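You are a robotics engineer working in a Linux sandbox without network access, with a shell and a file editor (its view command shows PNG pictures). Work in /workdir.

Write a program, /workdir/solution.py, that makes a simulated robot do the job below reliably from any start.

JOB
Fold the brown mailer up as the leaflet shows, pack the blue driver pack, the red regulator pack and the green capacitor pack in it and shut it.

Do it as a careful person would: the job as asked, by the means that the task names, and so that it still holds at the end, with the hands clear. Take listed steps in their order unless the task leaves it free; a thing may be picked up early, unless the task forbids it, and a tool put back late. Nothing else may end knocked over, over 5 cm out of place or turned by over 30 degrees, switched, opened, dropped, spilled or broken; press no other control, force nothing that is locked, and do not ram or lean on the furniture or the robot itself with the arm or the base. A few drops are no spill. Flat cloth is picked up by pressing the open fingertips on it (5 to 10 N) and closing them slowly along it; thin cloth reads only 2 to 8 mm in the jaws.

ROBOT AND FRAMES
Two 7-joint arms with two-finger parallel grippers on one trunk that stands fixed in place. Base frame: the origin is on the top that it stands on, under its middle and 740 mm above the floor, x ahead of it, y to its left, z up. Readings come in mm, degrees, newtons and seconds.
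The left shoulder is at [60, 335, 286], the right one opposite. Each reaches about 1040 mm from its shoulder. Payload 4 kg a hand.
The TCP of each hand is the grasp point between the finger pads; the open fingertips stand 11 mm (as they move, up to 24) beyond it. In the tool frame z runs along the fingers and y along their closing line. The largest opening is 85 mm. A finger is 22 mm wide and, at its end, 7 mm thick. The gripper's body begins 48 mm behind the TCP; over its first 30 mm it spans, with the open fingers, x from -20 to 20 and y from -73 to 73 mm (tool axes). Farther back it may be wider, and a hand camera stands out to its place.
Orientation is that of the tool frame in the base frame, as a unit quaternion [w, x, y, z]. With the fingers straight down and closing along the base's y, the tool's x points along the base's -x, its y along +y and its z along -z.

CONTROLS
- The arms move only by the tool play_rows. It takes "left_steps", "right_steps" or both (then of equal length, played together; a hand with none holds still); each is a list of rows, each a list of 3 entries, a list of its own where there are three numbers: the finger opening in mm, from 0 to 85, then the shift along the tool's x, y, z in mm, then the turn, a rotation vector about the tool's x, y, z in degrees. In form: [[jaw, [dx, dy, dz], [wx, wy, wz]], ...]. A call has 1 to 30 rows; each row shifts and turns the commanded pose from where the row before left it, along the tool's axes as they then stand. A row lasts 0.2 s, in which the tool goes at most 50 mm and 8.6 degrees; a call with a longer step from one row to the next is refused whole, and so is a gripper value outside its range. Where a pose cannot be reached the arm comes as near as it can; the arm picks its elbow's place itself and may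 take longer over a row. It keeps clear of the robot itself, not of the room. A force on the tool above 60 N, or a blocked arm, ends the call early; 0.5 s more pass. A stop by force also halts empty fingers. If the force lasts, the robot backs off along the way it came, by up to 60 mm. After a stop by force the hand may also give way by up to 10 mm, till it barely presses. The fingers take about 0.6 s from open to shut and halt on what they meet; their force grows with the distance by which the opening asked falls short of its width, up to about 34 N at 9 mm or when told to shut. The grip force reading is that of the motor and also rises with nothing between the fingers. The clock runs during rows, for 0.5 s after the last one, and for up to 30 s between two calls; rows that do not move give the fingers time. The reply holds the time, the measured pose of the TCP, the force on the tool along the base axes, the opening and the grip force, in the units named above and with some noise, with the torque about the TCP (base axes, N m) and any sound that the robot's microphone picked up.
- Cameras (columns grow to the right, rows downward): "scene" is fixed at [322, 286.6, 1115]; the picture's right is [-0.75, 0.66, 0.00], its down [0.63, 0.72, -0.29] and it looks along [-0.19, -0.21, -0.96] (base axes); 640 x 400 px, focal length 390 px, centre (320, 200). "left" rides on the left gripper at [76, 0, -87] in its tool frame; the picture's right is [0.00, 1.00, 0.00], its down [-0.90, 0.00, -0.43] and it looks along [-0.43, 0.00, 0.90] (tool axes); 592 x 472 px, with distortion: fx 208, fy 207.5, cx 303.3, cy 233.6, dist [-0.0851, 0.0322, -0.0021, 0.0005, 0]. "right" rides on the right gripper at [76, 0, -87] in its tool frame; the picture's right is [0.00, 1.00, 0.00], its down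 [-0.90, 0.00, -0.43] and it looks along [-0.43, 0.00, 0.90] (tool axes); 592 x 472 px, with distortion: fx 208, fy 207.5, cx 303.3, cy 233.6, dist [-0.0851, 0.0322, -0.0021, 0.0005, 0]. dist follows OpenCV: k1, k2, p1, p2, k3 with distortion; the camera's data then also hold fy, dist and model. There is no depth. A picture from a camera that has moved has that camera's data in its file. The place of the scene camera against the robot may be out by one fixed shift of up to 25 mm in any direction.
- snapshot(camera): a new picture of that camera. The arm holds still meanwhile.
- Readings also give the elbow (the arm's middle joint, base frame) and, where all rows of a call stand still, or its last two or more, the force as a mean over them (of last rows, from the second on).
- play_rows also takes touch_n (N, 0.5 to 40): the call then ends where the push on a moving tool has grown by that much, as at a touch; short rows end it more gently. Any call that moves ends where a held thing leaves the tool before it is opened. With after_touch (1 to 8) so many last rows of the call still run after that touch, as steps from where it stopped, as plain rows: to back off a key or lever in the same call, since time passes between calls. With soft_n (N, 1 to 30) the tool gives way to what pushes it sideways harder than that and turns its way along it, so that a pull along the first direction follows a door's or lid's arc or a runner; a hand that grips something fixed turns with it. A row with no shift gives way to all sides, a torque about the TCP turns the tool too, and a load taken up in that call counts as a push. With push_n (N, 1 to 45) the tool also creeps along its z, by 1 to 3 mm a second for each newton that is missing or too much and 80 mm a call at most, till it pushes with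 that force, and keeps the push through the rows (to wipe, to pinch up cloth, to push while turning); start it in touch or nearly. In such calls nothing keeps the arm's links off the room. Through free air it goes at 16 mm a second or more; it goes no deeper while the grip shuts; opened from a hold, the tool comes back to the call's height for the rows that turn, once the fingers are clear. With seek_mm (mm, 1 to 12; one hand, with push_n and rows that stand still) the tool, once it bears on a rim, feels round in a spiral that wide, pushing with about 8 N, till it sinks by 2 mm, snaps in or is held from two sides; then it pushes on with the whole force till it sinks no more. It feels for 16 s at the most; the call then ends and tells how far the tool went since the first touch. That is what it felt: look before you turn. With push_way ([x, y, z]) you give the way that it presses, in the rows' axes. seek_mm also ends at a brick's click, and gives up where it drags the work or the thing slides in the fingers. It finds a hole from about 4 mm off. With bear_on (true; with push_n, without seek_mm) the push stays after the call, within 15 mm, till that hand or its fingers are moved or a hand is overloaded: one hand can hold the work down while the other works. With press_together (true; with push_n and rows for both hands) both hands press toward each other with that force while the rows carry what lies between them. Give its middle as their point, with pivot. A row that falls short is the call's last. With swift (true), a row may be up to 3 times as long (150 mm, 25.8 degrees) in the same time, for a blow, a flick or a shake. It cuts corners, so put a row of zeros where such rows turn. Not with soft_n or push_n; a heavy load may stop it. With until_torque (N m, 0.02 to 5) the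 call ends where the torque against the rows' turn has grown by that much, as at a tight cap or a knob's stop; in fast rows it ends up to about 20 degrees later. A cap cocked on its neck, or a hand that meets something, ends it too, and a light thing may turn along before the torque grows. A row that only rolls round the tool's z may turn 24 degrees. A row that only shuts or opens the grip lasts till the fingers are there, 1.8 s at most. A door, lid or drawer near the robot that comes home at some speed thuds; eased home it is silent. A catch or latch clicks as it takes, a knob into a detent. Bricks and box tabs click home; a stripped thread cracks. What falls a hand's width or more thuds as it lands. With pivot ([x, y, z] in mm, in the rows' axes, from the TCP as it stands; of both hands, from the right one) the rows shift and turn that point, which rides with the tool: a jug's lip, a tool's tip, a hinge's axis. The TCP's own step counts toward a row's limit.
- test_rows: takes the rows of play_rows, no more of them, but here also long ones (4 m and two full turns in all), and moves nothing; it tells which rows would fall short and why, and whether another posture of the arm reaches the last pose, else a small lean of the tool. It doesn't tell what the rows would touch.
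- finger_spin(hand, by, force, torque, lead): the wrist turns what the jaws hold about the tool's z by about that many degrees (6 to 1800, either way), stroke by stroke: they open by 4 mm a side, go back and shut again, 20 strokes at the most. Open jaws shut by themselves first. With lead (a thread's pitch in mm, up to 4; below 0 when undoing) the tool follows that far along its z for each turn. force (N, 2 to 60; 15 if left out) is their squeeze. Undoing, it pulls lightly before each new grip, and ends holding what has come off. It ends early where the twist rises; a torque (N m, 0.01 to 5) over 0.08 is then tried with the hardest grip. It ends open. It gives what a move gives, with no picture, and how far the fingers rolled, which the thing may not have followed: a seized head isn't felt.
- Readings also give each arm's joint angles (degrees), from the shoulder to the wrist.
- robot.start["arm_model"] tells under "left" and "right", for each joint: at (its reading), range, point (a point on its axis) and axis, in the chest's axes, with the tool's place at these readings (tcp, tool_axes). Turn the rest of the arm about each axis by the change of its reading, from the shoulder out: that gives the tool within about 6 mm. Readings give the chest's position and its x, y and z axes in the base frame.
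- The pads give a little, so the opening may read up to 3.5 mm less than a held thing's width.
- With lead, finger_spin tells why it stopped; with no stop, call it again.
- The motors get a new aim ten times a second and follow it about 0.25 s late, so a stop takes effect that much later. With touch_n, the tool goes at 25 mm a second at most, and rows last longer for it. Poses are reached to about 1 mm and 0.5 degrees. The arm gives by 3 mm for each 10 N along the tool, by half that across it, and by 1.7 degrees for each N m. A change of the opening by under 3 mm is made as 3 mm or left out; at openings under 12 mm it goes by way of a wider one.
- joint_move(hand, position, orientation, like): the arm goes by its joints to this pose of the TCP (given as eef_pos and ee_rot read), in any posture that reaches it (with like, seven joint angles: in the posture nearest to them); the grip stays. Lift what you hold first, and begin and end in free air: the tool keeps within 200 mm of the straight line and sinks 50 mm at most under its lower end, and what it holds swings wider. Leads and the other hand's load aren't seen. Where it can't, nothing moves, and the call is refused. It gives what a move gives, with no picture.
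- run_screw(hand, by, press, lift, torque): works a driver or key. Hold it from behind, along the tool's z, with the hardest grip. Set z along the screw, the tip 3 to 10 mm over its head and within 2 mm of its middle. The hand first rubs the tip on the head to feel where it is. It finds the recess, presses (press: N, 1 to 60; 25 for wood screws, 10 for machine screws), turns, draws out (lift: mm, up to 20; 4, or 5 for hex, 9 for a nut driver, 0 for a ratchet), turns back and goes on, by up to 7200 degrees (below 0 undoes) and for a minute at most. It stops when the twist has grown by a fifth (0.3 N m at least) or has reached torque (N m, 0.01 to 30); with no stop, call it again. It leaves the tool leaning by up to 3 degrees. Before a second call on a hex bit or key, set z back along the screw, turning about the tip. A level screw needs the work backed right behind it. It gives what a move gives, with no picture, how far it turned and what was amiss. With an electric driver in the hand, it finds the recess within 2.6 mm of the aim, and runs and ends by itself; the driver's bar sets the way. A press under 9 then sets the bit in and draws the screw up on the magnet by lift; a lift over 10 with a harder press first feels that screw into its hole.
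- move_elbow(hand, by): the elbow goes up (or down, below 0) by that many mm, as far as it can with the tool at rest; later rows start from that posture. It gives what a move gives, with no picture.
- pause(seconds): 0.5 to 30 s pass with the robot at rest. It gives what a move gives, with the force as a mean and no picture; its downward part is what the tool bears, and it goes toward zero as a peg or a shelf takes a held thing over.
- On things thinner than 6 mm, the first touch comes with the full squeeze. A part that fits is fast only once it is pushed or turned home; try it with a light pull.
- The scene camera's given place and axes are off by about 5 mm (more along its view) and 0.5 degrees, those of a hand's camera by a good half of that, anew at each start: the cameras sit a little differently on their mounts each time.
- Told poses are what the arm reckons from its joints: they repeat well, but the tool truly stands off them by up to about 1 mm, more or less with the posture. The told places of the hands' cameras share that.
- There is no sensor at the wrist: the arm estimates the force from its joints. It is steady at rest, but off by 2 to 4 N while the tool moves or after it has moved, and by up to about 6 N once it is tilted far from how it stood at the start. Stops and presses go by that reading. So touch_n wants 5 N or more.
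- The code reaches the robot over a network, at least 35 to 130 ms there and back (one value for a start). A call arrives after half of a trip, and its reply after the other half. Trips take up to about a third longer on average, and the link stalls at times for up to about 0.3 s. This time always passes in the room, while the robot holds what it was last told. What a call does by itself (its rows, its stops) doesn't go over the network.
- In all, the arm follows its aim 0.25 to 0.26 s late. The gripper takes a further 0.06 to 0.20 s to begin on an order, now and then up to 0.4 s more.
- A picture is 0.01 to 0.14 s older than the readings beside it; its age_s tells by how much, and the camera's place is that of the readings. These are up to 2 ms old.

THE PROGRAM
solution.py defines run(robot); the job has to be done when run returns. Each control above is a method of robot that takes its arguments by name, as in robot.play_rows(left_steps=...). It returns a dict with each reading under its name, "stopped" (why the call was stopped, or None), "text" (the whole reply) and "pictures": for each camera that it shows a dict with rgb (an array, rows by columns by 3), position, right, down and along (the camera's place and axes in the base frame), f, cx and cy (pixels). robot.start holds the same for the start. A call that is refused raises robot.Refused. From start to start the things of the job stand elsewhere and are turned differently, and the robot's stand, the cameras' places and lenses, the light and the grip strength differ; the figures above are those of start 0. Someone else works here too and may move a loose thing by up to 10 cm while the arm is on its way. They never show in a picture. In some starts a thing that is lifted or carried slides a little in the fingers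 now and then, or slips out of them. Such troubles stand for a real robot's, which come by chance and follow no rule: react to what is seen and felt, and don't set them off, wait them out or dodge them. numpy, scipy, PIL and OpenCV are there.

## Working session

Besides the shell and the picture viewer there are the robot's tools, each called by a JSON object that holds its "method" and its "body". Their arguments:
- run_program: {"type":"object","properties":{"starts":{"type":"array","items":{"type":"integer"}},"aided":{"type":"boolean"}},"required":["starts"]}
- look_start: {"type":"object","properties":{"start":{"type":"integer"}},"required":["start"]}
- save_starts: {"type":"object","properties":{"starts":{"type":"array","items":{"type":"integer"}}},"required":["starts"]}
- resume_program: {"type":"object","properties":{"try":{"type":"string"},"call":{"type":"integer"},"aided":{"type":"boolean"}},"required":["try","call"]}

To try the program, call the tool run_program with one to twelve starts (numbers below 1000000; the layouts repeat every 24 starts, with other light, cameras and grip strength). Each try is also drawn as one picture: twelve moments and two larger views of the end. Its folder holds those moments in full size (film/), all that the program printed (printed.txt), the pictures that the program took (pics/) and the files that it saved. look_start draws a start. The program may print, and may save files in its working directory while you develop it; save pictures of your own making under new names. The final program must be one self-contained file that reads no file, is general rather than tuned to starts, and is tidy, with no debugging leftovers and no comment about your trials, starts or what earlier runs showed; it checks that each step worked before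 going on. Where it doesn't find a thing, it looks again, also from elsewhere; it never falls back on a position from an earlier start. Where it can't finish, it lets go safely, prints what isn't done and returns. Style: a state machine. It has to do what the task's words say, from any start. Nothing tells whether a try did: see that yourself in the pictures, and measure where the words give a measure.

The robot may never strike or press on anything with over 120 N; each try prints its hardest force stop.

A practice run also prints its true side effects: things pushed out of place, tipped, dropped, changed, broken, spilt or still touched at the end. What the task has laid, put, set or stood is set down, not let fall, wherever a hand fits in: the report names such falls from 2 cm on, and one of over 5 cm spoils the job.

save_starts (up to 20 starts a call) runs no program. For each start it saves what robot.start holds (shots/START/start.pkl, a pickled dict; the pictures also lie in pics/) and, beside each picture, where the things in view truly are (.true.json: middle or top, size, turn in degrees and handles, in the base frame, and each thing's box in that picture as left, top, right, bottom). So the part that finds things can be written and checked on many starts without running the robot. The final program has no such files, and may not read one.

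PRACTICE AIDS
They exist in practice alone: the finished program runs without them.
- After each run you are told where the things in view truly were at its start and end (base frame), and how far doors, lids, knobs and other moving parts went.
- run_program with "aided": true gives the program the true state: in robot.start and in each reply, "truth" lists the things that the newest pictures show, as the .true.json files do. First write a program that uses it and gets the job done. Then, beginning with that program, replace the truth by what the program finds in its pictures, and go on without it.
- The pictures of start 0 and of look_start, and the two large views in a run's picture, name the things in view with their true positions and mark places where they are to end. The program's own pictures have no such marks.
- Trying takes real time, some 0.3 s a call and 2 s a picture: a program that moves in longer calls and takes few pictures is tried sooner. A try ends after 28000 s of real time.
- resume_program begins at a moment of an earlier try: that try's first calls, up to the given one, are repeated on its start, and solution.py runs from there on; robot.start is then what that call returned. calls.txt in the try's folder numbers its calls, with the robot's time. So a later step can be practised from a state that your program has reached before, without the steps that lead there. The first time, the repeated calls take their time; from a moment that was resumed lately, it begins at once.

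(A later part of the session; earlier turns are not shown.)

```bash
cd /workdir; cat dev/i_steps.py
```

```text
# ---------------------------------------------------------------- the state machine

MOST_VISITS = 14
STEPS = {"survey": "finding the things", "make_room": "clearing the work place", "front_wall": "the front wall",
         "back_wall": "the back wall", "ears": "the ears", "sides": "the side walls", "packs": "packing",
         "flap": "the tuck flap", "wings": "the lid wings", "lid": "shutting the lid"}


class Job(Bench):
    """Each state does one step or finds it done, and returns the state that follows."""

    current = "survey"

    def advance(self, state):
        self.visits[state] += 1
        self.current = state if state in STEPS else self.current
        if self.visits[state] > MOST_VISITS * (1 if state in STEPS else 2):
            return self.give_up()
        try:
            return getattr(self, state)()
        except Trouble as trouble:
            print(f"Trouble with {STEPS[self.current]}: {trouble}")
            return "recover"

    def recover(self):
        self.back_off()
        if self.current != "survey":
            self.inspect()
            if self.fetching:
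                self.find_pack(self.fetching[1].name)
                self.fetching = None
        return self.current

    def give_up(self):
        try:
            self.back_off()
        except Trouble as trouble:
            print(f"Trouble with letting go: {trouble}")
        left = list(STEPS)[list(STEPS).index(self.current):]
        print("Not done: " + ", ".join(STEPS[state] for state in left))
        return "done"

    def end_step(self, worker):
        self.rise(worker)
        self.let_go()
        return self.inspect()

    def nearer_side(self, sides):
        return max(sides, key=lambda side: side * self.place.axes[0, 0])

    def survey(self):
        """Finds the blank, which also sets the cameras right, then the packs and the free parts of the table."""
        views = self.look_everywhere(self.visits["survey"] - 1)
        for camera in self.cameras.values():
            camera.balance([view for view in views if view.camera is camera])
        blank = located(Figure(MAILER, Place(0, 0, 0), {}), views, spots(250 * EX, 900, 15), range(0, 360, 6))
        blank = fitted(blank, views, {}, list(self.cameras.values()), reaches=(4, 3, 2, 2, 1.5))
        if not blank.borne_out(views, 0.85):
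            raise Trouble("the mailer is not to be seen")
        self.place = blank.place
        missing = [name for name in PACKS if not self.see_pack(name, views, 1500)]
        if missing:
            raise Trouble(f"the {missing[0]} pack is not to be seen")
        self.room = Room.mapped(views, [blank, *[pack_figure(*pack) for pack in self.loose.items()]])
        return "make_room"

    def make_room(self):
        """Packs that lie close to the robot's posts are fetched while the blank is still flat."""
        name = next((name for name in self.loose if not self.takes(grasps(name, PACKING_TILTS))), None)
        if name is None:
            return "front_wall"
        self.set_aside(name)
        return "make_room"

    def front_wall(self):
        if self.angles["front"] > 83:
            return "back_wall"
        floor = (-2.5, -1.5, 0.0)[self.visits["front_wall"] % 3]
        way, worker = self.prepare(front_wall_ways(self.angles, floor), [{"front": a} for a in (20, 90, 150)])
        self.expect({"front": 89, ("front ear", 1): -24, ("front ear", -1): -24})
        self.follow(worker, way.work)
        self.end_step(worker)
        return "front_wall"

    def back_wall(self):
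        if self.angles["back"] > 52:
            return "ears"
        way, worker = self.prepare(back_wall_ways(), [{"back": a} for a in (8, 30, 60, 90, 130)])
        (under, fold), (grip, tipping, hold), holder = way.stages, way.holds, OTHER[worker]
        self.expect({"back": 65, "lid": -14})
        self.follow(holder, tipping, 5, 3)
        self.follow(worker, under, 20)
        self.follow(holder, grip[-1:], 5, 3)
        self.let_go()
        self.holding = {worker: under}
        self.hover(holder, self.place.poses(hold))
        self.holding = {holder: hold}
        self.follow(holder, hold, 25)
        self.follow(worker, fold, 25)
        self.end_step(worker)
        return "back_wall"

    def ears(self):
        open_ears = {side: [wall for wall in ("back", "front") if self.angles[wall + " ear", side] < 72] for side in (1, -1)}
        sides = [side for side in (1, -1) if open_ears[side]]
        if not sides:
            return "sides"
        side = self.nearer_side(sides)
        way, worker = self.prepare(ear_ways(self.angles, side, open_ears[side]))
        self.expect({(wall + " ear", side): 88 for wall in open_ears[side]})
        for stage in way.stages:
            self.follow(worker, stage, 20)
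        self.end_step(worker)
        return "ears"

    def sides(self):
        """A side whose two tabs were not heard to click is pressed home once more."""
        sides = [side for side in (1, -1) if self.angles["inner", side] != 90 or side not in self.latched]
        if not sides:
            return "packs"
        side = self.nearer_side([side for side in sides if self.angles["outer", side] > 25] or sides)
        shapes = [{("outer", side): a} for a in (10, 40, 70)] + [{"back": 90}]
        way, worker = self.prepare(side_ways(self.angles, side), shapes)
        (under, *rolling), (grip, tipping), holder = way.stages, way.holds, OTHER[worker]
        chain, clicks = [(name, side) for name in SIDE_PANELS], self.hands.clicks
        self.expect(dict.fromkeys(["front", "back", ("front ear", side), ("back ear", side), *chain], 90),
                    dict(zip(chain, (50, 56, 42)), back=75))
        self.follow(holder, tipping, 5, 2)
        self.follow(worker, under, 20)
        self.follow(holder, [grip[-1].moved((0, 0, -1))], 5, 2)
        for stage in rolling:
            self.follow(worker, stage)
        if self.hands.clicks >= clicks + 2 or self.angles["inner", side] == 90:
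            self.latched.add(side)
        self.end_step(worker)
        return "ears"

    def packs(self):
        name = next((name for name in PACKS if name not in self.packed), None)
        if name is None:
            return "flap"
        ways = [way for take in self.takes(grasps(name, PACKING_TILTS)) for way in packing_ways(take)]
        if not ways:
            self.set_aside(name)
            return "packs"
        way, hand = self.prepare(ways)
        self.pick(hand, way.take.grasp)
        self.carry(hand, self.place.poses(way.work))
        self.check_load()
        self.confirm(hand)
        self.set_down(hand, self.place.poses(way.work))
        if not self.see_packed(name, self.inspect()):
            raise Trouble(f"the {name} pack does not show in the mailer")
        self.fetching = None
        return "packs"

    def flap(self):
        if self.angles["flap"] > 55:
            return "wings"
        way, worker = self.prepare(flap_ways(self.angles))
        self.expect({"flap": 67})
        for stage in way.stages:
            self.follow(worker, stage, 20)
        self.end_step(worker)
        return "flap"

    def wings(self):
        sides = [side for side in (1, -1) if self.angles["wing", side] < 84]
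        if not sides:
            return "lid"
        side = self.nearer_side(sides)
        way, worker = self.prepare(wing_ways(self.angles, side, 154))
        self.expect({("wing", side): 91})
        self.follow(worker, way.work)
        self.end_step(worker)
        return "wings"

    def lid(self):
        if self.angles["lid"] > 84:
            print("The mailer is folded, packed and shut.")
            return "done"
        way, worker = self.prepare(lid_ways(self.angles))
        push, tuck, shut = way.stages
        self.expect({"lid": 90, "flap": 90}, {"lid": 45, "flap": 70})
        for stage in (push, tuck):
            self.check_bearing(OTHER[worker])
            self.follow(worker, stage)
        self.hands.play({worker: self.place.poses(shut)}, touch_n=14)
        self.hands.wait(7)
        self.hands.go(worker, [self.hands.aim[worker].moved((0, 0, 50), rows=8)])
        self.end_step(worker)
        return "lid"


def run(robot):
    job, state = Job(robot), "survey"
    while state != "done":
        state = job.advance(state)
```

```bash
cd /workdir; cat dev/f_ops.py
```

```text
# ---------------------------------------------------------------- hand paths, in the mailer's frame

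CLEAR_HEIGHT = 330.0
SQUARE = 88.5
FRONT_CREASE, BACK_CREASE = vec(0, -HALF_WIDTH, CARD / 2), vec(0, HALF_WIDTH, CARD / 2)


class Way:
    """One way to do a step: the stages of the working hand's path, the other hand's holds and the angles that
    these set, the points that need the table under them, and the take of a pack that needs room."""

    def __init__(self, stages, holds=(), held=(), feet=(), take=None):
        self.stages, self.holds, self.held, self.feet, self.take = stages, holds, dict(held), feet, take
        self.work = [pose for stage in stages for pose in stage]


def way_up(pose):
    """Straight up till the hand is over the mailer, then on to the clear height, turning upright."""
    righted = Rotation.align_vectors([-EZ], [pose.axes[:, 2]])[0].as_matrix() @ pose.axes
    return [pose.raised(200), Pose(pose.raised(CLEAR_HEIGHT).at, righted, pose.jaw)]


def from_above(path):
    return [*way_up(path[0])[::-1], *path, *way_up(path[-1])]


def corner_at(point, axes, corner=(0, 0), jaw=0.0, rows=1):
    """The pose that puts a point of the fingertips (x and y in the tool's frame) at `point`."""
    return Pose(np.asarray(point, float) - axes @ vec(*corner, tip_reach(jaw)), axes, jaw, rows)


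class Crease:
    """A crease lying on the table, with the fingertip poses for raising the panel beyond it."""

    def __init__(self, point, out):
        self.point, self.out = vec(*point, 0), vec(*out, 0)

    def tip(self, far, high, tilt, rows=1):
        """Shut fingers leaning outward, their leading edge so far out from the crease and so high."""
        axes = lean(self.out, tilt) @ upright(self.out)
        return corner_at(self.point + far * self.out + high * EZ, axes, (-FINGER_HALF_WIDTH, 0), rows=rows)

    def behind(self, radius, angle, tilt, rows=1):
        """The leading edge on the outer face of the panel when that stands at `angle`."""
        return self.tip(radius * cos(angle) + CARD / 2 * sin(angle),
                        CARD / 2 + radius * sin(angle) - CARD / 2 * cos(angle), tilt, rows)


def press(point, axes, depth):
    """Comes down on the card with shut fingers and bears on it."""
    return [tip_at(point + lift * EZ, axes, toward=(-EZ,), rows=rows) for lift, rows in ((80, 1), (7, 1), (-depth, 3))]


def pinch(shut, jaw):
    return [shut.back(75, jaw), shut.moved(jaw=jaw), shut.moved(rows=4)]


def front_pinches(height, jaw):
    """The ways to take the standing front wall by its faces, each under (x, camera side, lean)."""
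    choices = [(s * x, s * camera, s * tilt) for s in (1, -1)
               for x, camera, tilt in ((45, -1, 20), (45, 1, 20), (25, 1, 0), (25, -1, 30))]
    return {(x, camera, tilt): pinch(corner_at((x, -HALF_WIDTH, height), lean(EX, tilt) @ upright(camera * EX))
                                     .swung(EX, FRONT_CREASE, 90 - SQUARE), jaw)
            for x, camera, tilt in choices}


DEEP_PINCHES, SHALLOW_PINCHES = front_pinches(14, 45), front_pinches(52, 32)


def cages():
    """Pairs of paths that each slide a fingertip into a nook of the flat blank, so that the two carry it;
    the firmest come first."""
    nooks = {"wing": ((172, 138), (124, 132)), "flap": ((125, 275), (95, 246.5)), "ear": ((188, -94), (162, -68.5))}

    def slide(name, side, camera, tilt):
        start, end = (vec(side * x, y, 0) for x, y in nooks[name])
        return [tip_at(point + z * EZ, lean(-side * EX, tilt) @ upright(camera * EX), toward=(-EZ,), rows=rows)
                for point, z, rows in ((start, 70, 1), (start, 7, 1), (start, -2, 2), (end, -2, 6))]

    slides = {key: slide(*key) for key in product(nooks, (1, -1), (1, -1), (0, 12))}
    pairs = [(a, b) for a in slides for b in slides if a[1] != b[1] and "wing" in (a[0], b[0]) and 0 in (a[3], b[3])]
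    return [(slides[a], slides[b]) for a, b in sorted(pairs, key=lambda pair: (pair[0][0] != pair[1][0], pair[0][3] + pair[1][3]))]


CAGES = cages()


def pushing(angles, name, x, y, axes, top=None, rows=1):
    """Shut fingers against the outer face of a panel, the middle of their tips level with the panel's
    point (x, y). `top` is the y of a free edge that the fingers cross."""
    frame, shift = panel_frames(angles)[name]
    corners = tip_corners(axes, 0.0) @ frame
    middle = corners.mean(0)
    corners = corners - middle
    if top is not None:
        shaft = -axes[:, 2] @ frame
        corners = np.vstack([corners, corners + np.outer((top - y - corners[:, 1]) / shaft[1], shaft)])
    return Pose(frame @ (vec(x, y, -corners[:, 2].max()) - middle) + shift, axes, 0.0, rows)


def front_wall_ways(angles, floor):
    """Lifts the wall's edge by friction, gets under it, and folds it so far over that it springs back upright."""
    ways = []
    for s in (1, -1):
        crease = Crease((-25 * s, -HALF_WIDTH), (0, -1))
        lift = [crease.tip(74, 25, 0), crease.tip(74, 8, 0), crease.tip(74, floor, 0, 2), crease.tip(74, floor, 0),
                crease.tip(58, floor, 0, 3), crease.tip(58, floor, 0, 4),
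                *[crease.behind(58, a, 0) for a in (5, 12, 20, 28, 36, 45)], crease.behind(58, 45, 0, 12),
                crease.behind(80, 45, 0)]
        fold = [crease.tip(85, 20, 25), crease.tip(80, 9, 25), crease.tip(62, 9, 25)]
        fold += [crease.behind(52, a, tilt) for a, tilt in ((20, 25), (30, 30), (45, 35), (60, 35), (75, 35), (90, 35),
                                                            (105, 35), (120, 32), (135, 28), (147, 24), (159, 22))]
        leave = [fold[-1].kept(7.5), *[crease.behind(52, a, 30) for a in (135, 120, 105, 90, 70)], crease.tip(45, 70, 30)]
        stages = [(lift if angles["front"] < 15 else []) + fold + leave]
        for toward, tilt, camera in ((45, 15, 0), (45, 15, 90), (45, 15, 180), (0, 25, 0), (0, 25, 90), (0, 13, 90)):
            axes = lean(vec(s * cos(toward), sin(toward), 0), tilt) @ upright((s * cos(camera), sin(camera)))
            ways.append(Way(stages, [press(vec(20 * s, 42, CARD), axes, 14)], feet=[(20 * s, 42), (0, -30)]))
    return ways


def tipped(pose, side, degrees):
    """The pose of a hand that holds the mailer once that is tipped up at one side."""
    return pose.swung(EY, vec(-side * HALF_LENGTH, 0, 0), -degrees * side)


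def back_wall_ways():
    """Tips the blank sideways to get under the flap, raises lid and wall together, then comes in
    low behind the wall and folds that over."""
    ways = []
    hold = press(vec(0, -10, CARD), lean(-EY, 17) @ upright(-EY), 11)
    for side in (1, -1):
        crease = Crease((42 * side, HALF_WIDTH), (0, 1))
        under = [crease.tip(265, 50, 38), crease.tip(265, 15, 38), crease.tip(228, 15, 38)]
        fold = [crease.behind(*step) for step in ((224, 5, 38), (220, 15, 38), (218, 30, 40), (216, 45, 45), (216, 60, 45),
                                                  (216, 75, 45), (216, 90, 45), (216, 102, 45), (216, 102, 45, 12),
                                                  (216, 80, 50), (216, 60, 55), (200, 35, 55))]
        low = [crease.behind(*step) for step in ((55, 55, 55), (55, 70, 55), (52, 85, 50), (52, 100, 45), (52, 115, 40),
                                                 (52, 128, 35), (52, 138, 30))]
        fold += [crease.tip(90, 48, 55), *low, low[-1].kept(7.5), *low[-2::-1], crease.tip(90, 40, 55), crease.tip(190, 60, 55)]
        for (x, _, _), grip in DEEP_PINCHES.items():
            if x * side > 0:
                ways.append(Way([under, fold], [grip, [tipped(grip[-1], side, 12)], hold], feet=[(0, -50), (0, 30)]))
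    return ways


def ear_path(angles, wall, side):
    """Swings an ear round its crease from behind, far enough for it to spring back square."""
    if wall == "back":
        steps = ((0, 36, 40, 5), (30, 32, 40, 8), (60, 28, 38, 10), (90, 22, 35, 12), (120, 20, 30, 14),
                 (140, 20, 27, 15), (157, 20, 25, 15))
    else:
        steps = [(a, 38, 15, ahead) for a, ahead in ((-35, 5), (0, 5), (30, 3), (60, 0), (90, 0), (120, 0), (140, 0), (155, 0))]
    way, out, name = (1 if wall == "back" else -1), side * EX, (wall + " ear", side)
    sweep = [pushing({**angles, name: angle}, name, side * (EAR_CREASE + 38), way * (HALF_WIDTH + high),
                     lean(out, tilt) @ lean(-EY, ahead) @ upright(out), top=way * (HALF_WIDTH + 62))
             for angle, high, tilt, ahead in steps]
    first, last = sweep[0].moved((0, 14 * way, 0)), sweep[-4].moved(15 * out)
    return [first.back(70), first, *sweep, sweep[-1].kept(4.5), *sweep[-2:-5:-1], last, last.back(70)]


def ear_ways(angles, side, walls):
    angles = {**angles, "front": SQUARE}
    stages = [ear_path(angles, wall, side) for wall in walls]
    return [Way([[path[0].moved((0, 0, 50)), *path] for path in stages], [grip])
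            for (x, _, tilt), grip in DEEP_PINCHES.items() if x * side < 0 and tilt != 0]


def roll_pose(side, x, z, tilt, jaw, back=True, rows=1):
    """The tip of the finger nearer the middle at (x, z), by its back or by its pad."""
    axes = lean(side * EX, tilt) @ upright(-EY)
    inner = -np.sign(side * axes[0, 1])
    return corner_at((side * x, -8, z), axes, (0, inner * (jaw / 2 + FINGER_THICKNESS * back)), jaw, rows)


def roll_stages(angles, side):
    """Gets under the inner wall, carries it up and over, pinches it against the outer wall, and presses
    the tabs home. A side that is partly rolled already is taken up from where it stands."""
    under = [roll_pose(side, x, z, 40, 0) for x, z in ((265, 60), (262, 10), (222, 10))]
    up = [roll_pose(side, 98 + r * cos(a), 1.5 + r * sin(a), tilt, jaw) for a, r, tilt, jaw in
          ((12, 122, 40, 0), (25, 120, 40, 0), (40, 119, 40, 0), (55, 118, 38, 30), (70, 117, 34, 60),
           (85, 116, 30, 60), (100, 114, 28, 60))]
    over = [roll_pose(side, 93 - 50 * sin(a), 68 + 50 * cos(a), tilt, jaw, rows=2) for a, tilt, jaw in
            ((40, 28, 60), (60, 28, 60), (80, 25, 58), (100, 20, 52))]
    down = [roll_pose(side, x, z, tilt, jaw, False, 3) for x, z, tilt, jaw in
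            ((52, 45, 14, 50), (51, 31, 8, 51), (60, 18, 3, 41), (72, 11, 0, 28), (82, 10, 0, 18))]
    shut = corner_at((side * 94.5, -8, 10), upright(-EY), rows=5)
    seat = [shut, shut.moved(jaw=6, rows=6), shut.moved((0, 0, -7), 6, 4), shut.moved((0, 0, -2), 26, 4),
            shut.moved((0, 0, 74), 26)]
    home = [shut.moved((0, 14, z - 10), rows=rows) for z, rows in ((84, 4), (74, 1), (62, 4), (62, 4), (84, 2))]
    if angles["inner", side] == 90:
        return [[roll_pose(side, 58, z, 3, 52, False) for z in (120, 45)], down[2:], seat, home]
    if angles["outer", side] > 25:
        beside = [over[1].moved((side * x, 0, z), rows=rows) for x, z, rows in ((80, 70, 1), (80, -8, 1), (35, -8, 4))]
        return [beside[:2], beside[2:] + over[1:] + down, seat, home]
    return [under, up + over + down, seat, home]


def side_ways(angles, side):
    """The first side is rolled with the back wall held square by its far ear, the second by the front wall."""
    stages = roll_stages(angles, side)
    if angles["inner", -side] == 90:
        return [Way(stages, [grip, [tipped(grip[-1], side, 8)]])
                for (x, _, tilt), grip in DEEP_PINCHES.items() if x * side < 0 and tilt != 0]
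    ways = []
    for ahead in (20, 30):
        shut = corner_at((-side * EAR_CREASE, 28, 30), lean(-EY, ahead) @ upright(-EY))
        rise = [shut.swung(EX, BACK_CREASE, a - 90, 2) for a in np.linspace(angles["back"], SQUARE + 2, 5)]
        ways.append(Way(stages, [pinch(rise[0], 40) + rise[1:], [tipped(rise[-1], side, 8)]], {"back": 90.0}))
    return ways


class Grasp:
    """A way to hold a pack across its width or by its ends, in the pack's frame. The hand leans along the
    pads; where it comes in askew, the shutting fingers turn the pack straight."""

    def __init__(self, name, camera, tilt, skew=0, by_ends=False):
        self.name, self.tilt, self.skew, self.width = name, tilt, skew, PACKS[name][0 if by_ends else 1]
        axes = turn(EZ, 90 * by_ends) @ lean(EX, tilt) @ upright(camera * EX)
        self.shut = tip_at(vec(0, 0, 8), axes, self.width, toward=(-EZ,)).moved(jaw=0, rows=4)
        wide = min(85, self.width + 30 + abs(skew))
        self.take = Place(0, 0, skew).poses([self.shut.moved((0, 0, 70), wide), self.shut.moved(jaw=wide), self.shut])

    def put(self, place, height):
        """Down from above and away again, with the pack's underside coming to rest at `height`."""
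        down = place.poses([self.shut.moved((0, 0, height))])[0]
        return [down.moved((0, 0, 100 - height)), down, down.moved(jaw=self.width + 10, rows=4),
                down.moved((0, 0, 100 - height), self.width + 10)]


def grasps(name, tilts):
    return [Grasp(name, camera, tilt) for tilt in tilts for camera in (1, -1)]


def awkward_grasps(name):
    turns = [(skew, False) for skew in (20, -20, 38, -38)] + [(0, True)] * int(PACKS[name][0] < 80)
    return [Grasp(name, camera, tilt, *how) for tilt in ALL_TILTS for camera in (1, -1) for how in turns]


PACKING_TILTS = (0, 20, -20, 33, -33)
ALL_TILTS = (*PACKING_TILTS, 10, -10, 45, -45, 55, -55)
BERTHS = {"red": (-33, 7, 90, CARD), "green": (28, 7, 90, CARD), "blue": (0, -8, 0, CARD + 22)}


def packing_ways(take):
    """Red and green lie across the box and blue along it on top of them; the hand keeps off the lid."""
    x, y, yaw, height = BERTHS[take.grasp.name]
    ways = []
    for berth in (Place(x, y, yaw), Place(x, y, yaw + 180)):
        path = take.grasp.put(berth, height)
        camera, _, fingers = path[0].axes.T
        if fingers[1] > -0.01 and (camera[1] < 0.1 or fingers[1] > 0.3):
            ways.append(Way([path], take=take))
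    return ways


def with_panel(angles, name, path):
    """Poses given on the flat blank, carried along with one of its panels."""
    axes, shift = panel_frames(angles)[name]
    return [Pose(axes @ pose.at + shift, axes @ pose.axes, pose.jaw, pose.rows) for pose in path]


def edgewise(side, slope, camera):
    """Tool axes for straddling the flat blank from one side of its far end."""
    z, x = vec(-side * cos(slope), -sin(slope), 0), camera * vec(-side * sin(slope), cos(slope), 0)
    return np.column_stack([x, np.cross(z, x), z])


def far_pinches(side):
    return [grip for (x, _, tilt), grip in SHALLOW_PINCHES.items() if x * side < 0 and tilt != 0]


def flap_ways(angles):
    """Takes the tuck flap by a corner and turns it round its crease."""
    ways = []
    for side, slope, camera in product((1, -1), (20, 45), (1, -1)):
        shut = corner_at((58 * side, 275, CARD / 2), edgewise(side, slope, camera))
        take = with_panel(angles, "flap", pinch(shut, 45))
        over, back = ([with_panel({**angles, "flap": a}, "flap", [shut])[0] for a in np.linspace(start, end, count)[1:]]
                      for start, end, count in ((angles["flap"], 116, 13), (116, 70, 6)))
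        opened = back[-1].moved(jaw=35, rows=4)
        stages = [take, [*over, over[-1].kept(5), *back, opened, opened.back(75)]]
        ways += [Way(stages, [grip]) for grip in far_pinches(side)]
    return ways


def wing_ways(angles, side, fold):
    """One finger swings the wing round its crease, and squeezes it toward the other, which is behind the lid."""
    ways = []
    for slope, camera in product((30, 45), (1, -1)):
        axes = edgewise(side, slope, camera)

        def at(angle, jaw=None, rows=1, radius=44):
            out, normal = vec(side * cos(angle), 0, sin(angle)), vec(-side * sin(angle), 0, cos(angle))
            point = vec(side * WING_CREASE, 180, CARD / 2) + radius * out - CARD / 2 * normal
            jaw = point[2] if jaw is None else jaw
            edge = np.sign(axes[2, 1]) * (jaw / 2 + FINGER_THICKNESS * (angle < 90))
            return corner_at(point, axes, (camera * FINGER_HALF_WIDTH, edge), jaw, rows)

        sweep = [at(a, 66, 2, radius) for a, radius in ((-20, 52), (0, 50), (20, 53), (40, 55), (60, 55), (80, 52), (100, 48))]
        sweep += [at(115, 52, 2, 46), at(130, 40, 2)]
        squeeze = [at(fold - 8, rows=2), at(fold, rows=2), at(fold, rows=33)]
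        leave = [at(130, 40, 2), at(115, 50, 2), at(100, 60, 2), at(75, 60, 2)]
        path = with_panel(angles, "lid", [sweep[0].back(60), *sweep, *squeeze, *leave, leave[-1].back(60)])
        ways += [Way([path], [grip]) for grip in far_pinches(side)]
    return ways


def lid_pose(angles, camera, lid, tilt, jaw, short=44, rows=1):
    """One fingertip on the lid, so far short of the flap's crease, and the other ahead of it."""
    axes = lean(EY, tilt) @ upright(camera * EX)
    point = on_panel({**angles, "lid": lid}, "lid", 0, 241 - short, 0)
    return corner_at(point, axes, (0, np.sign(axes[1, 1]) * jaw / 2), jaw, rows)


def wedge_pose(angles, camera, lid, flap):
    """One fingertip on the lid and one on the flap, which sets both their angles."""
    angles = {**angles, "lid": lid, "flap": flap}
    chord = on_panel(angles, "flap", 0, 241 + 36, 0) - on_panel(angles, "lid", 0, 241 - 44, 0)
    return lid_pose(angles, camera, lid, np.degrees(np.arctan2(chord[2], -chord[1])), np.linalg.norm(chord), rows=3)


def lid_ways(angles):
    """Brings the lid down with the flap held in behind the front wall, while the other hand bears on a side wall."""
    ways = []
    for side in (1, -1):
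        camera = -side
        push = [lid_pose(angles, camera, *step) for step in
                ((min(angles["lid"], 0) - 8, 27, 85, 22), (0, 27, 85, 25), (15, 27, 85, 32), (30, 27, 85, 42))]
        tuck = [wedge_pose(angles, camera, lid, flap) for lid, flap in
                ((33, 68), (39, 84), (45, 98), (50, 106), (55, 111), (61, 111), (67, 111))]
        shut = [lid_pose(angles, camera, lid, tilt, tuck[-1].jaw, rows=3) for lid, tilt in ((72, -17), (78, -9), (84, -3), (90, 0))]
        stages = [[push[0].back(60), *push], tuck, [*shut, shut[-1].moved((0, 0, -7), rows=3)]]
        for tilt in (18, 23, 28):
            axes = lean(side * EX, tilt) @ upright(side * EX)
            hold = [corner_at((side * 99.5, -8, 70 + lift), axes, (-2, 0), 66, rows) for lift, rows in ((60, 1), (7, 1), (-12, 3))]
            ways.append(Way(stages, [hold], feet=[(side * 80, -8)]))
    return ways
```

```bash
cd /workdir; cat dev/g_plan.py
```

```text
# ---------------------------------------------------------------- choosing where and how to do a step

REGRIP_COST, PACK_COST = 300.0, 600.0
LEAST_SLACK, EASY_SLACK = 6.0, 18.0
SITE_STEP, SITE_TURN = 20.0, 7.5
UPPER_BALLS = 11


class Room:
    """What is known of the table: where it bears, how high things stand on it, and how far ahead the hands may go."""

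    CELL, CORNER, SHAPE = 5.0, vec(-300, -1100), (220, 440)
    LEVEL, CLUTTER_HEIGHT = 15, 300

    def __init__(self, top, heights, far):
        self.support = self.CELL * (ndimage.distance_transform_edt(top) - ndimage.distance_transform_edt(~top))
        free = heights <= np.arange(0, 1.5 * self.CLUTTER_HEIGHT, self.LEVEL)[:, None, None]
        self.clear = np.int16(ndimage.distance_transform_edt(free, (self.LEVEL, self.CELL, self.CELL)))
        self.far, self.ends = float(far), (self.cells()[top, 1].min(), self.cells()[top, 1].max())

    @classmethod
    def mapped(cls, views, figures):
        """The table as the views show it. Whatever is not table, floor, robot or one of the figures is clutter,
        which reaches up to where some view sees the table past it."""
        cells = cls.cells()
        table, floor = (mean_seen(seen_as(kind, views, cells), 0) for kind in ("table", "floor"))
        bare = ndimage.binary_opening(table > 0.3, iterations=4)
        top = cv2.fillConvexPoly(np.zeros(cls.SHAPE, np.uint8), cv2.convexHull(np.argwhere(bare)[:, ::-1]), 1) > 0
        spared = post_gap(cells) < 40
        for figure in figures:
            spared |= cKDTree(figure.points[:, :2]).query(cells[..., :2])[0] < (65 if figure.body is MAILER else 25)
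        clutter = ndimage.binary_opening(~spared & ~(np.where(top, table, floor) > 0.3), np.ones((13, 13)))
        heights, rim = np.zeros(cls.SHAPE), clutter & ndimage.binary_dilation(bare, iterations=30)
        for z in range(0, cls.CLUTTER_HEIGHT, cls.LEVEL):
            solid = clutter.copy()
            solid[rim] = z == 0 or ~(seen_as("table", views, cells[rim] + z * EZ) > 0.8).any(0)
            heights[ndimage.binary_closing(solid, iterations=2) & clutter] = z + cls.LEVEL
        edge = cells[top, 0].max()
        walled = clutter[np.abs(cells[..., 0] - edge - 100) < cls.CELL].mean() > 0.7
        return cls(top, heights, edge if walled else edge + 330)

    @classmethod
    def cells(cls):
        return np.dstack([cls.CORNER + cls.CELL * np.stack(np.indices(cls.SHAPE), -1), np.zeros(cls.SHAPE)])

    @classmethod
    def index(cls, points):
        i, j = (np.clip((points[..., k] - float(cls.CORNER[k])) / cls.CELL + 0.5, 0, cls.SHAPE[k] - 1).astype(np.int32)
                for k in (0, 1))
        return i * cls.SHAPE[1] + j

    def inside(self, points):
        """How far inside the table's edge these points are."""
        return self.support.take(self.index(points))

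    def clutter_gap(self, points, radii=0.0):
        level = np.clip(points[..., 2] / self.LEVEL - 0.5, 0, len(self.clear) - 1).astype(np.int32)
        return np.minimum(self.clear.take(self.index(points) + level * self.support.size), self.far - points[..., 0]) - radii


def spots(centre, reach, step):
    """Points on the table's level, so far apart and within `reach` of the centre."""
    stride = round(step / Room.CELL)
    cells = Room.cells()[::stride, ::stride].reshape(-1, 3)
    return cells[(np.linalg.norm(cells - centre, axis=1) < reach) & (np.abs(cells[:, 0] - 250) < 400)]


def post_gap(points, radii=0.0, own=None):
    """Distance to the robot's mast and to the columns of its arms; the points' own arm counts up to its shoulder."""
    x, y, z = np.moveaxis(points, -1, 0)
    apart = np.hypot(x, y) - 25 - np.float32(25) * (z - radii < 120)
    for hand in HANDS:
        column = np.hypot(x - 60, y - 330 * SIDE[hand]) - 52
        apart = np.minimum(apart, np.maximum(column, z - 345) if hand == own else column)
    return apart - radii


def pack_gap(name, place, points, radii=0.0):
    outside = np.maximum(np.abs(place.from_base(points) - PACKS[name][2] / 2 * EZ) - PACKS[name] / 2, 0)
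    return np.sqrt(dot(outside, outside)) - radii


class Sites:
    """Many places of the mailer at once, as rows of x, y and turn."""

    def __init__(self, rows):
        self.rows = np.atleast_2d(np.asarray(rows, float))
        self.origins = np.float32(self.rows * (1, 1, 0))
        c, s = cos(self.rows[:, 2]), sin(self.rows[:, 2])
        self.axes = np.float32([[c, -s, 0 * c], [s, c, 0 * c], [0 * c, 0 * c, 0 * c + 1]]).transpose(2, 0, 1)

    def points(self, points):
        return np.float32(points) @ self.axes.transpose(0, 2, 1) + self.origins[:, None]


class Reach:
    """One hand's path at each of some sites: its slack, the joint angles, and the room that the arm takes."""

    def __init__(self, arm, room, path, sites):
        at, axes = sampled(path)
        at, axes = sites.points(at), sites.axes[:, None] @ np.float32(axes)
        self.slack, self.joints, elbow, wrist = arm.follow(at, axes)
        rows = np.flatnonzero(self.slack >= LEAST_SLACK)
        balls = arm.balls(at[rows], axes[rows], elbow[rows], wrist[rows])
        free = np.minimum(room.clutter_gap(balls, ARM_BALLS).min((1, 2)),
                          post_gap(balls[:, :, 4:], ARM_BALLS[4:], arm.hand).min((1, 2)))
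        self.slack[rows] = np.minimum(self.slack[rows], free / 2)
        self.balls = np.zeros((len(at), *balls.shape[1:]), np.float32)
        self.balls[rows] = balls
        self.lowest = int(at[0, :, 2].argmin())

    def gap_to(self, other, rows):
        """Between either arm and all of the other, which is at its lowest; the ways themselves keep
        the two grippers apart."""
        mine, theirs = self.balls[rows], other.balls[rows, other.lowest][:, None]
        upper, lower = slice(UPPER_BALLS), slice(UPPER_BALLS, None)
        return np.minimum(gap(mine[..., upper, :], ARM_BALLS[upper], theirs, ARM_BALLS),
                          gap(mine[..., lower, :], ARM_BALLS[lower], theirs[..., upper, :], ARM_BALLS[upper])).min(1)


class Take:
    """A grasp of a loose pack by one hand, with a map of the distance to the room that the hand needs for it."""

    def __init__(self, grasp, hand, reach):
        self.grasp, self.hand = grasp, hand
        self.cost = 3 * (abs(grasp.tilt) + abs(grasp.skew)) + 25 * max(EASY_SLACK - reach.slack[0], 0)
        self.balls = reach.balls[0]

    def room_left(self, points):
        """Least distance from the hand to each set of the mailer's points."""
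        near = (self.balls[:, :, 2] - ARM_BALLS < points[..., 2].max()) & (np.arange(len(self.balls)) % 2 == 0)[:, None]
        near[self.balls[:, -1, 2].argmin()] = True
        balls, radii = self.balls[near], np.broadcast_to(ARM_BALLS, near.shape)[near]
        apart, _ = cKDTree(np.column_stack([balls, np.sqrt(55 ** 2 - radii ** 2)])).query(
            np.concatenate([points, 0 * points[..., :1]], -1), distance_upper_bound=80)
        return apart.min(-1) - 55


class Plan:
    """The way, the hand that does the work, the drags (grip, places) before it, and the packs in the way."""

    def __init__(self, way, worker, drags, blocking):
        self.way, self.worker, self.drags, self.blocking = way, worker, drags, blocking


class Planner:
    def __init__(self, arms, room, place, angles, packs):
        self.arms, self.room, self.place, self.angles = arms, room, place, angles
        self.here = Sites([place.x, place.y, place.yaw])
        cells = Room.cells()
        self.posts = post_gap(cells)
        self.packs = {name: pack_gap(name, at, cells) for name, at in packs.items()}
        self.points = footprint([angles])
        margins, apart = self.margins(self.here, self.points)
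        self.allowed = np.minimum(margins - 3, 0)
        self.nearest = {name: min(18, apart[name][0] - 3) for name in apart}

    def margins(self, sites, points):
        """How well the mailer lies on the table and clears what stands there, and its distance to each pack."""
        corners = sites.points([(x, y, 0) for x in (-HALF_LENGTH, HALF_LENGTH) for y in (-HALF_WIDTH, HALF_WIDTH)])
        placed = sites.points(points)
        cells = Room.index(placed)
        return (np.column_stack([self.room.inside(corners).min(1) + 20,
                                 np.minimum(self.room.clear.take(cells), self.room.far - placed[..., 0]).min(1) - 15,
                                 self.posts.take(cells[:, points[:, 2] > 6]).min(1, initial=99) - 10]),
                {name: apart.take(cells[:, points[:, 2] < 35]).min(1) for name, apart in self.packs.items()})

    def choices(self, sites, ways, points):
        """For each way and working hand: the cost of doing it at each site, and the packs that it would touch."""
        margins, apart = self.margins(sites, points)
        stands = np.flatnonzero((margins >= self.allowed).all(1))
        if len(stands) == 0:
            return
        count, sites, reaches = len(margins), Sites(sites.rows[stands]), {}

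        def reach(hand, path):
            key = (hand, id(path[0]), len(path))
            if key not in reaches:
                reaches[key] = Reach(self.arms[hand], self.room, from_above(path), sites)
            return reaches[key]

        for way, worker in [(way, worker) for way in ways for worker in ([way.take.hand] if way.take else HANDS)]:
            work = reach(worker, way.work)
            borne = self.room.inside(sites.points([(x, y, 0) for x, y in [(0, 0), *way.feet]])).min(1) > 20
            slack = np.where(borne, work.slack, -1)
            rows = np.flatnonzero(slack >= LEAST_SLACK)
            if way.take and len(rows):
                rows = rows[way.take.room_left(sites.points(points[points[:, 2] > 8])[rows]) > 6]
            for hold in way.holds:
                if len(rows):
                    held = reach(OTHER[worker], hold)
                    rows = rows[held.slack[rows] >= LEAST_SLACK]
                    slack[rows] = np.minimum.reduce([slack[rows], held.slack[rows], work.gap_to(held, rows) / 2])
                    rows = rows[slack[rows] >= LEAST_SLACK]
            if len(rows):
                balls, radii = work.balls[rows, :, 8:], ARM_BALLS[8:]
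                cells, over = Room.index(balls), np.maximum(balls[..., 2] - 22, 0)
                hits = {name: apart[name] < self.nearest[name] for name in self.packs}
                for name, field in self.packs.items():
                    hits[name][stands[rows]] |= (np.hypot(field.take(cells), over) - radii).min((1, 2)) < 8
                cost = np.full(count, np.inf)
                cost[stands[rows]] = (way.take.cost if way.take else 0) + 25 * np.maximum(EASY_SLACK - slack[rows], 0)
                yield way, worker, cost + PACK_COST * sum(hits.values()), hits

    def grid(self):
        """The sites that the mailer could be slid to, with their numbers on a lattice through its place."""
        x, y = (start + SITE_STEP * np.arange(np.floor((min(low, start) - start) / SITE_STEP),
                                              np.ceil((max(high, start) - start) / SITE_STEP) + 1)
                for start, low, high in ((self.place.x, 130, 450), (self.place.y, -300, 300)))
        rows = np.stack(np.meshgrid(x, y, self.place.yaw + np.arange(0, 360, SITE_TURN), indexing="ij"), -1)
        near = self.room.inside(rows) > min(40, self.room.inside(self.place.origin) - 1)
        margins, apart = self.margins(Sites(rows[near]), self.points)
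        near[near] = stands = (margins >= self.allowed).all(1)
        numbers = np.full(near.shape, -1)
        numbers[near] = np.arange(near.sum())
        return Sites(rows[near]), numbers, {name: apart[name][stands] < self.nearest[name] for name in apart}

    def gripping(self, grip, sites):
        """The slack of a grip at each site, and the angles of the joints from the elbow on."""
        reaches = [Reach(self.arms[hand], self.room, [way_up(path[0])[-1], path[-1]], sites) for hand, path in grip.items()]
        slack = np.min([reach.slack for reach in reaches], 0)
        if len(reaches) == 2:
            rows = np.flatnonzero(slack >= LEAST_SLACK)
            slack[rows] = np.minimum(slack[rows], reaches[0].gap_to(reaches[1], rows) / 2)
        return slack, np.hstack([reach.joints[:, -1, 3:] for reach in reaches])

    def grips(self, packed):
        """The ways to hold the mailer for sliding it."""
        if self.angles["lid"] > 15:
            return []
        if self.angles["front"] < 60:
            cages = [dict(zip(HANDS, cage)) for cage in CAGES]
            return [cage for cage in cages if self.gripping(cage, self.here)[0][0] >= LEAST_SLACK][:10]
        return [{hand: path} for path in (SHALLOW_PINCHES if packed else DEEP_PINCHES).values() for hand in HANDS]

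    def routes(self, sites, numbers, touched, grips):
        """Least cost of getting to each site with each grip (the last layer: with none), and the way back."""
        count, start = len(sites.rows), int(np.abs(sites.rows - self.here.rows).sum(1).argmin())
        pairs = np.vstack([np.column_stack([a.ravel(), b.ravel()]) for a, b in
                           ((numbers[:-1], numbers[1:]), (numbers[:, :-1], numbers[:, 1:]), (numbers, np.roll(numbers, 1, 2)))])
        pairs = pairs[(pairs >= 0).all(1)]
        pairs = np.vstack([pairs, pairs[:, ::-1]])
        hits = sum(touched.values()) + np.zeros(count)
        weights = SITE_STEP + PACK_COST * np.maximum(hits[pairs[:, 1]] - hits[pairs[:, 0]], 0)
        free, edges, usable = len(grips) * count, [], []
        for layer, grip in enumerate(grips):
            slack, joints = self.gripping(grip, sites)
            able = slack >= LEAST_SLACK
            kept = able[pairs].all(1) & (np.abs(joints[pairs[:, 0]] - joints[pairs[:, 1]]).max(1) < 40)
            strain = np.maximum(EASY_SLACK - slack[pairs[kept, 1]], 0)
            nodes = np.flatnonzero(able)
            edges += [np.column_stack([pairs[kept] + layer * count, weights[kept] + strain]),
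                      np.column_stack([nodes + free, nodes + layer * count, np.full(len(nodes), REGRIP_COST)]),
                      np.column_stack([nodes + layer * count, nodes + free, np.ones(len(nodes))])]
            usable.append(able)
        edges = np.vstack(edges)
        graph = sparse.csr_matrix((edges[:, 2], edges[:, :2].T.astype(int)), shape=(free + count,) * 2)
        cost, before = dijkstra(graph, indices=start + free, return_predecessors=True)
        return cost.reshape(-1, count), before, usable

    def plan(self, ways, shapes, grips):
        """The cheapest way to do a step, here or wherever the mailer can be slid to."""
        points = footprint([{**self.angles, **shape} for shape in shapes])

        def layer_of(way, worker):
            grip = {OTHER[worker]: way.holds[0]} if way.holds else None
            return next((i for i, g in enumerate(grips) if same_grip(g, grip)), len(grips))

        best = (np.inf, None)
        for way, worker, cost, hits in self.choices(self.here, ways, points):
            if cost[0] < best[0]:
                best = (cost[0], Plan(way, worker, [], [n for n in hits if hits[n][0]]))
        if best[0] < 200 or not grips:
            return best[1]
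        sites, numbers, touched = self.grid()
        reached, before, usable = self.routes(sites, numbers, touched, grips)
        order = np.argsort(reached[-1])
        order = order[np.isfinite(reached[-1][order])]
        best = (np.inf,)
        for batch in np.array_split(order, len(order) // 800 + 1):
            if len(batch) == 0 or reached[-1][batch[0]] > best[0]:
                break
            for way, worker, cost, hits in self.choices(Sites(sites.rows[batch]), ways, points):
                layer = layer_of(way, worker)
                total = cost + reached[layer][batch] + REGRIP_COST * bool(way.holds and layer == len(grips))
                i = int(total.argmin())
                if total[i] < best[0]:
                    best = (total[i], way, worker, layer * len(sites.rows) + batch[i], [n for n in hits if hits[n][i]])
        if best[0] == np.inf:
            return None
        _, way, worker, node, blocking = best
        trail = []
        while node >= 0:
            trail.insert(0, divmod(node, len(sites.rows)))
            node = before[node]
        blocking = [name for name, hit in touched.items() if any(hit[site] for _, site in trail)] + blocking
        clear = ~np.any([np.zeros(len(sites.rows), bool), *touched.values()], 0)
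        drags = []
        for layer, run in groupby(trail, key=lambda step: step[0]):
            rows = sites.rows[[site for _, site in run]]
            if len(rows) > 1:
                drags.append((grips[layer], straightened(rows, sites.rows[usable[layer] & clear])))
        return Plan(way, worker, drags, blocking)


def footprint(shapes):
    """The points that the mailer takes up in all these shapes, thinned out."""
    points = np.vstack([mailer_points(shape) for shape in shapes])
    cells = np.column_stack([np.rint(points[:, :2] / 8), np.digitize(points[:, 2], (6, 35))])
    return points[np.unique(cells, axis=0, return_index=True)[1]]


def same_grip(a, b):
    return bool(a and b) and a.keys() == b.keys() and all(a[hand] is b[hand] for hand in a)


def lattice(rows, start):
    steps = np.rint((rows - start) / vec(SITE_STEP, SITE_STEP, SITE_TURN)).astype(int)
    return {(i, j, k % round(360 / SITE_TURN)) for i, j, k in steps}


def straightened(rows, allowed):
    """A lattice route cut short wherever a straight slide stays on allowed sites, as closely spaced places."""
    rows = np.column_stack([rows[:, :2], np.unwrap(rows[:, 2], period=360)])
    allowed, places, i = lattice(allowed, rows[0]), [], 0
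    while i < len(rows) - 1:
        j = next(j for j in range(len(rows) - 1, i, -1)
                 if j == i + 1 or lattice(np.linspace(rows[i], rows[j], 3 * (j - i)), rows[0]) <= allowed)
        length = np.linalg.norm(rows[j, :2] - rows[i, :2]) / 16 + abs(rows[j, 2] - rows[i, 2]) / 6
        places += [Place(*row) for row in np.linspace(rows[i], rows[j], int(length) + 2)[1:]]
        i = j
    return places
```

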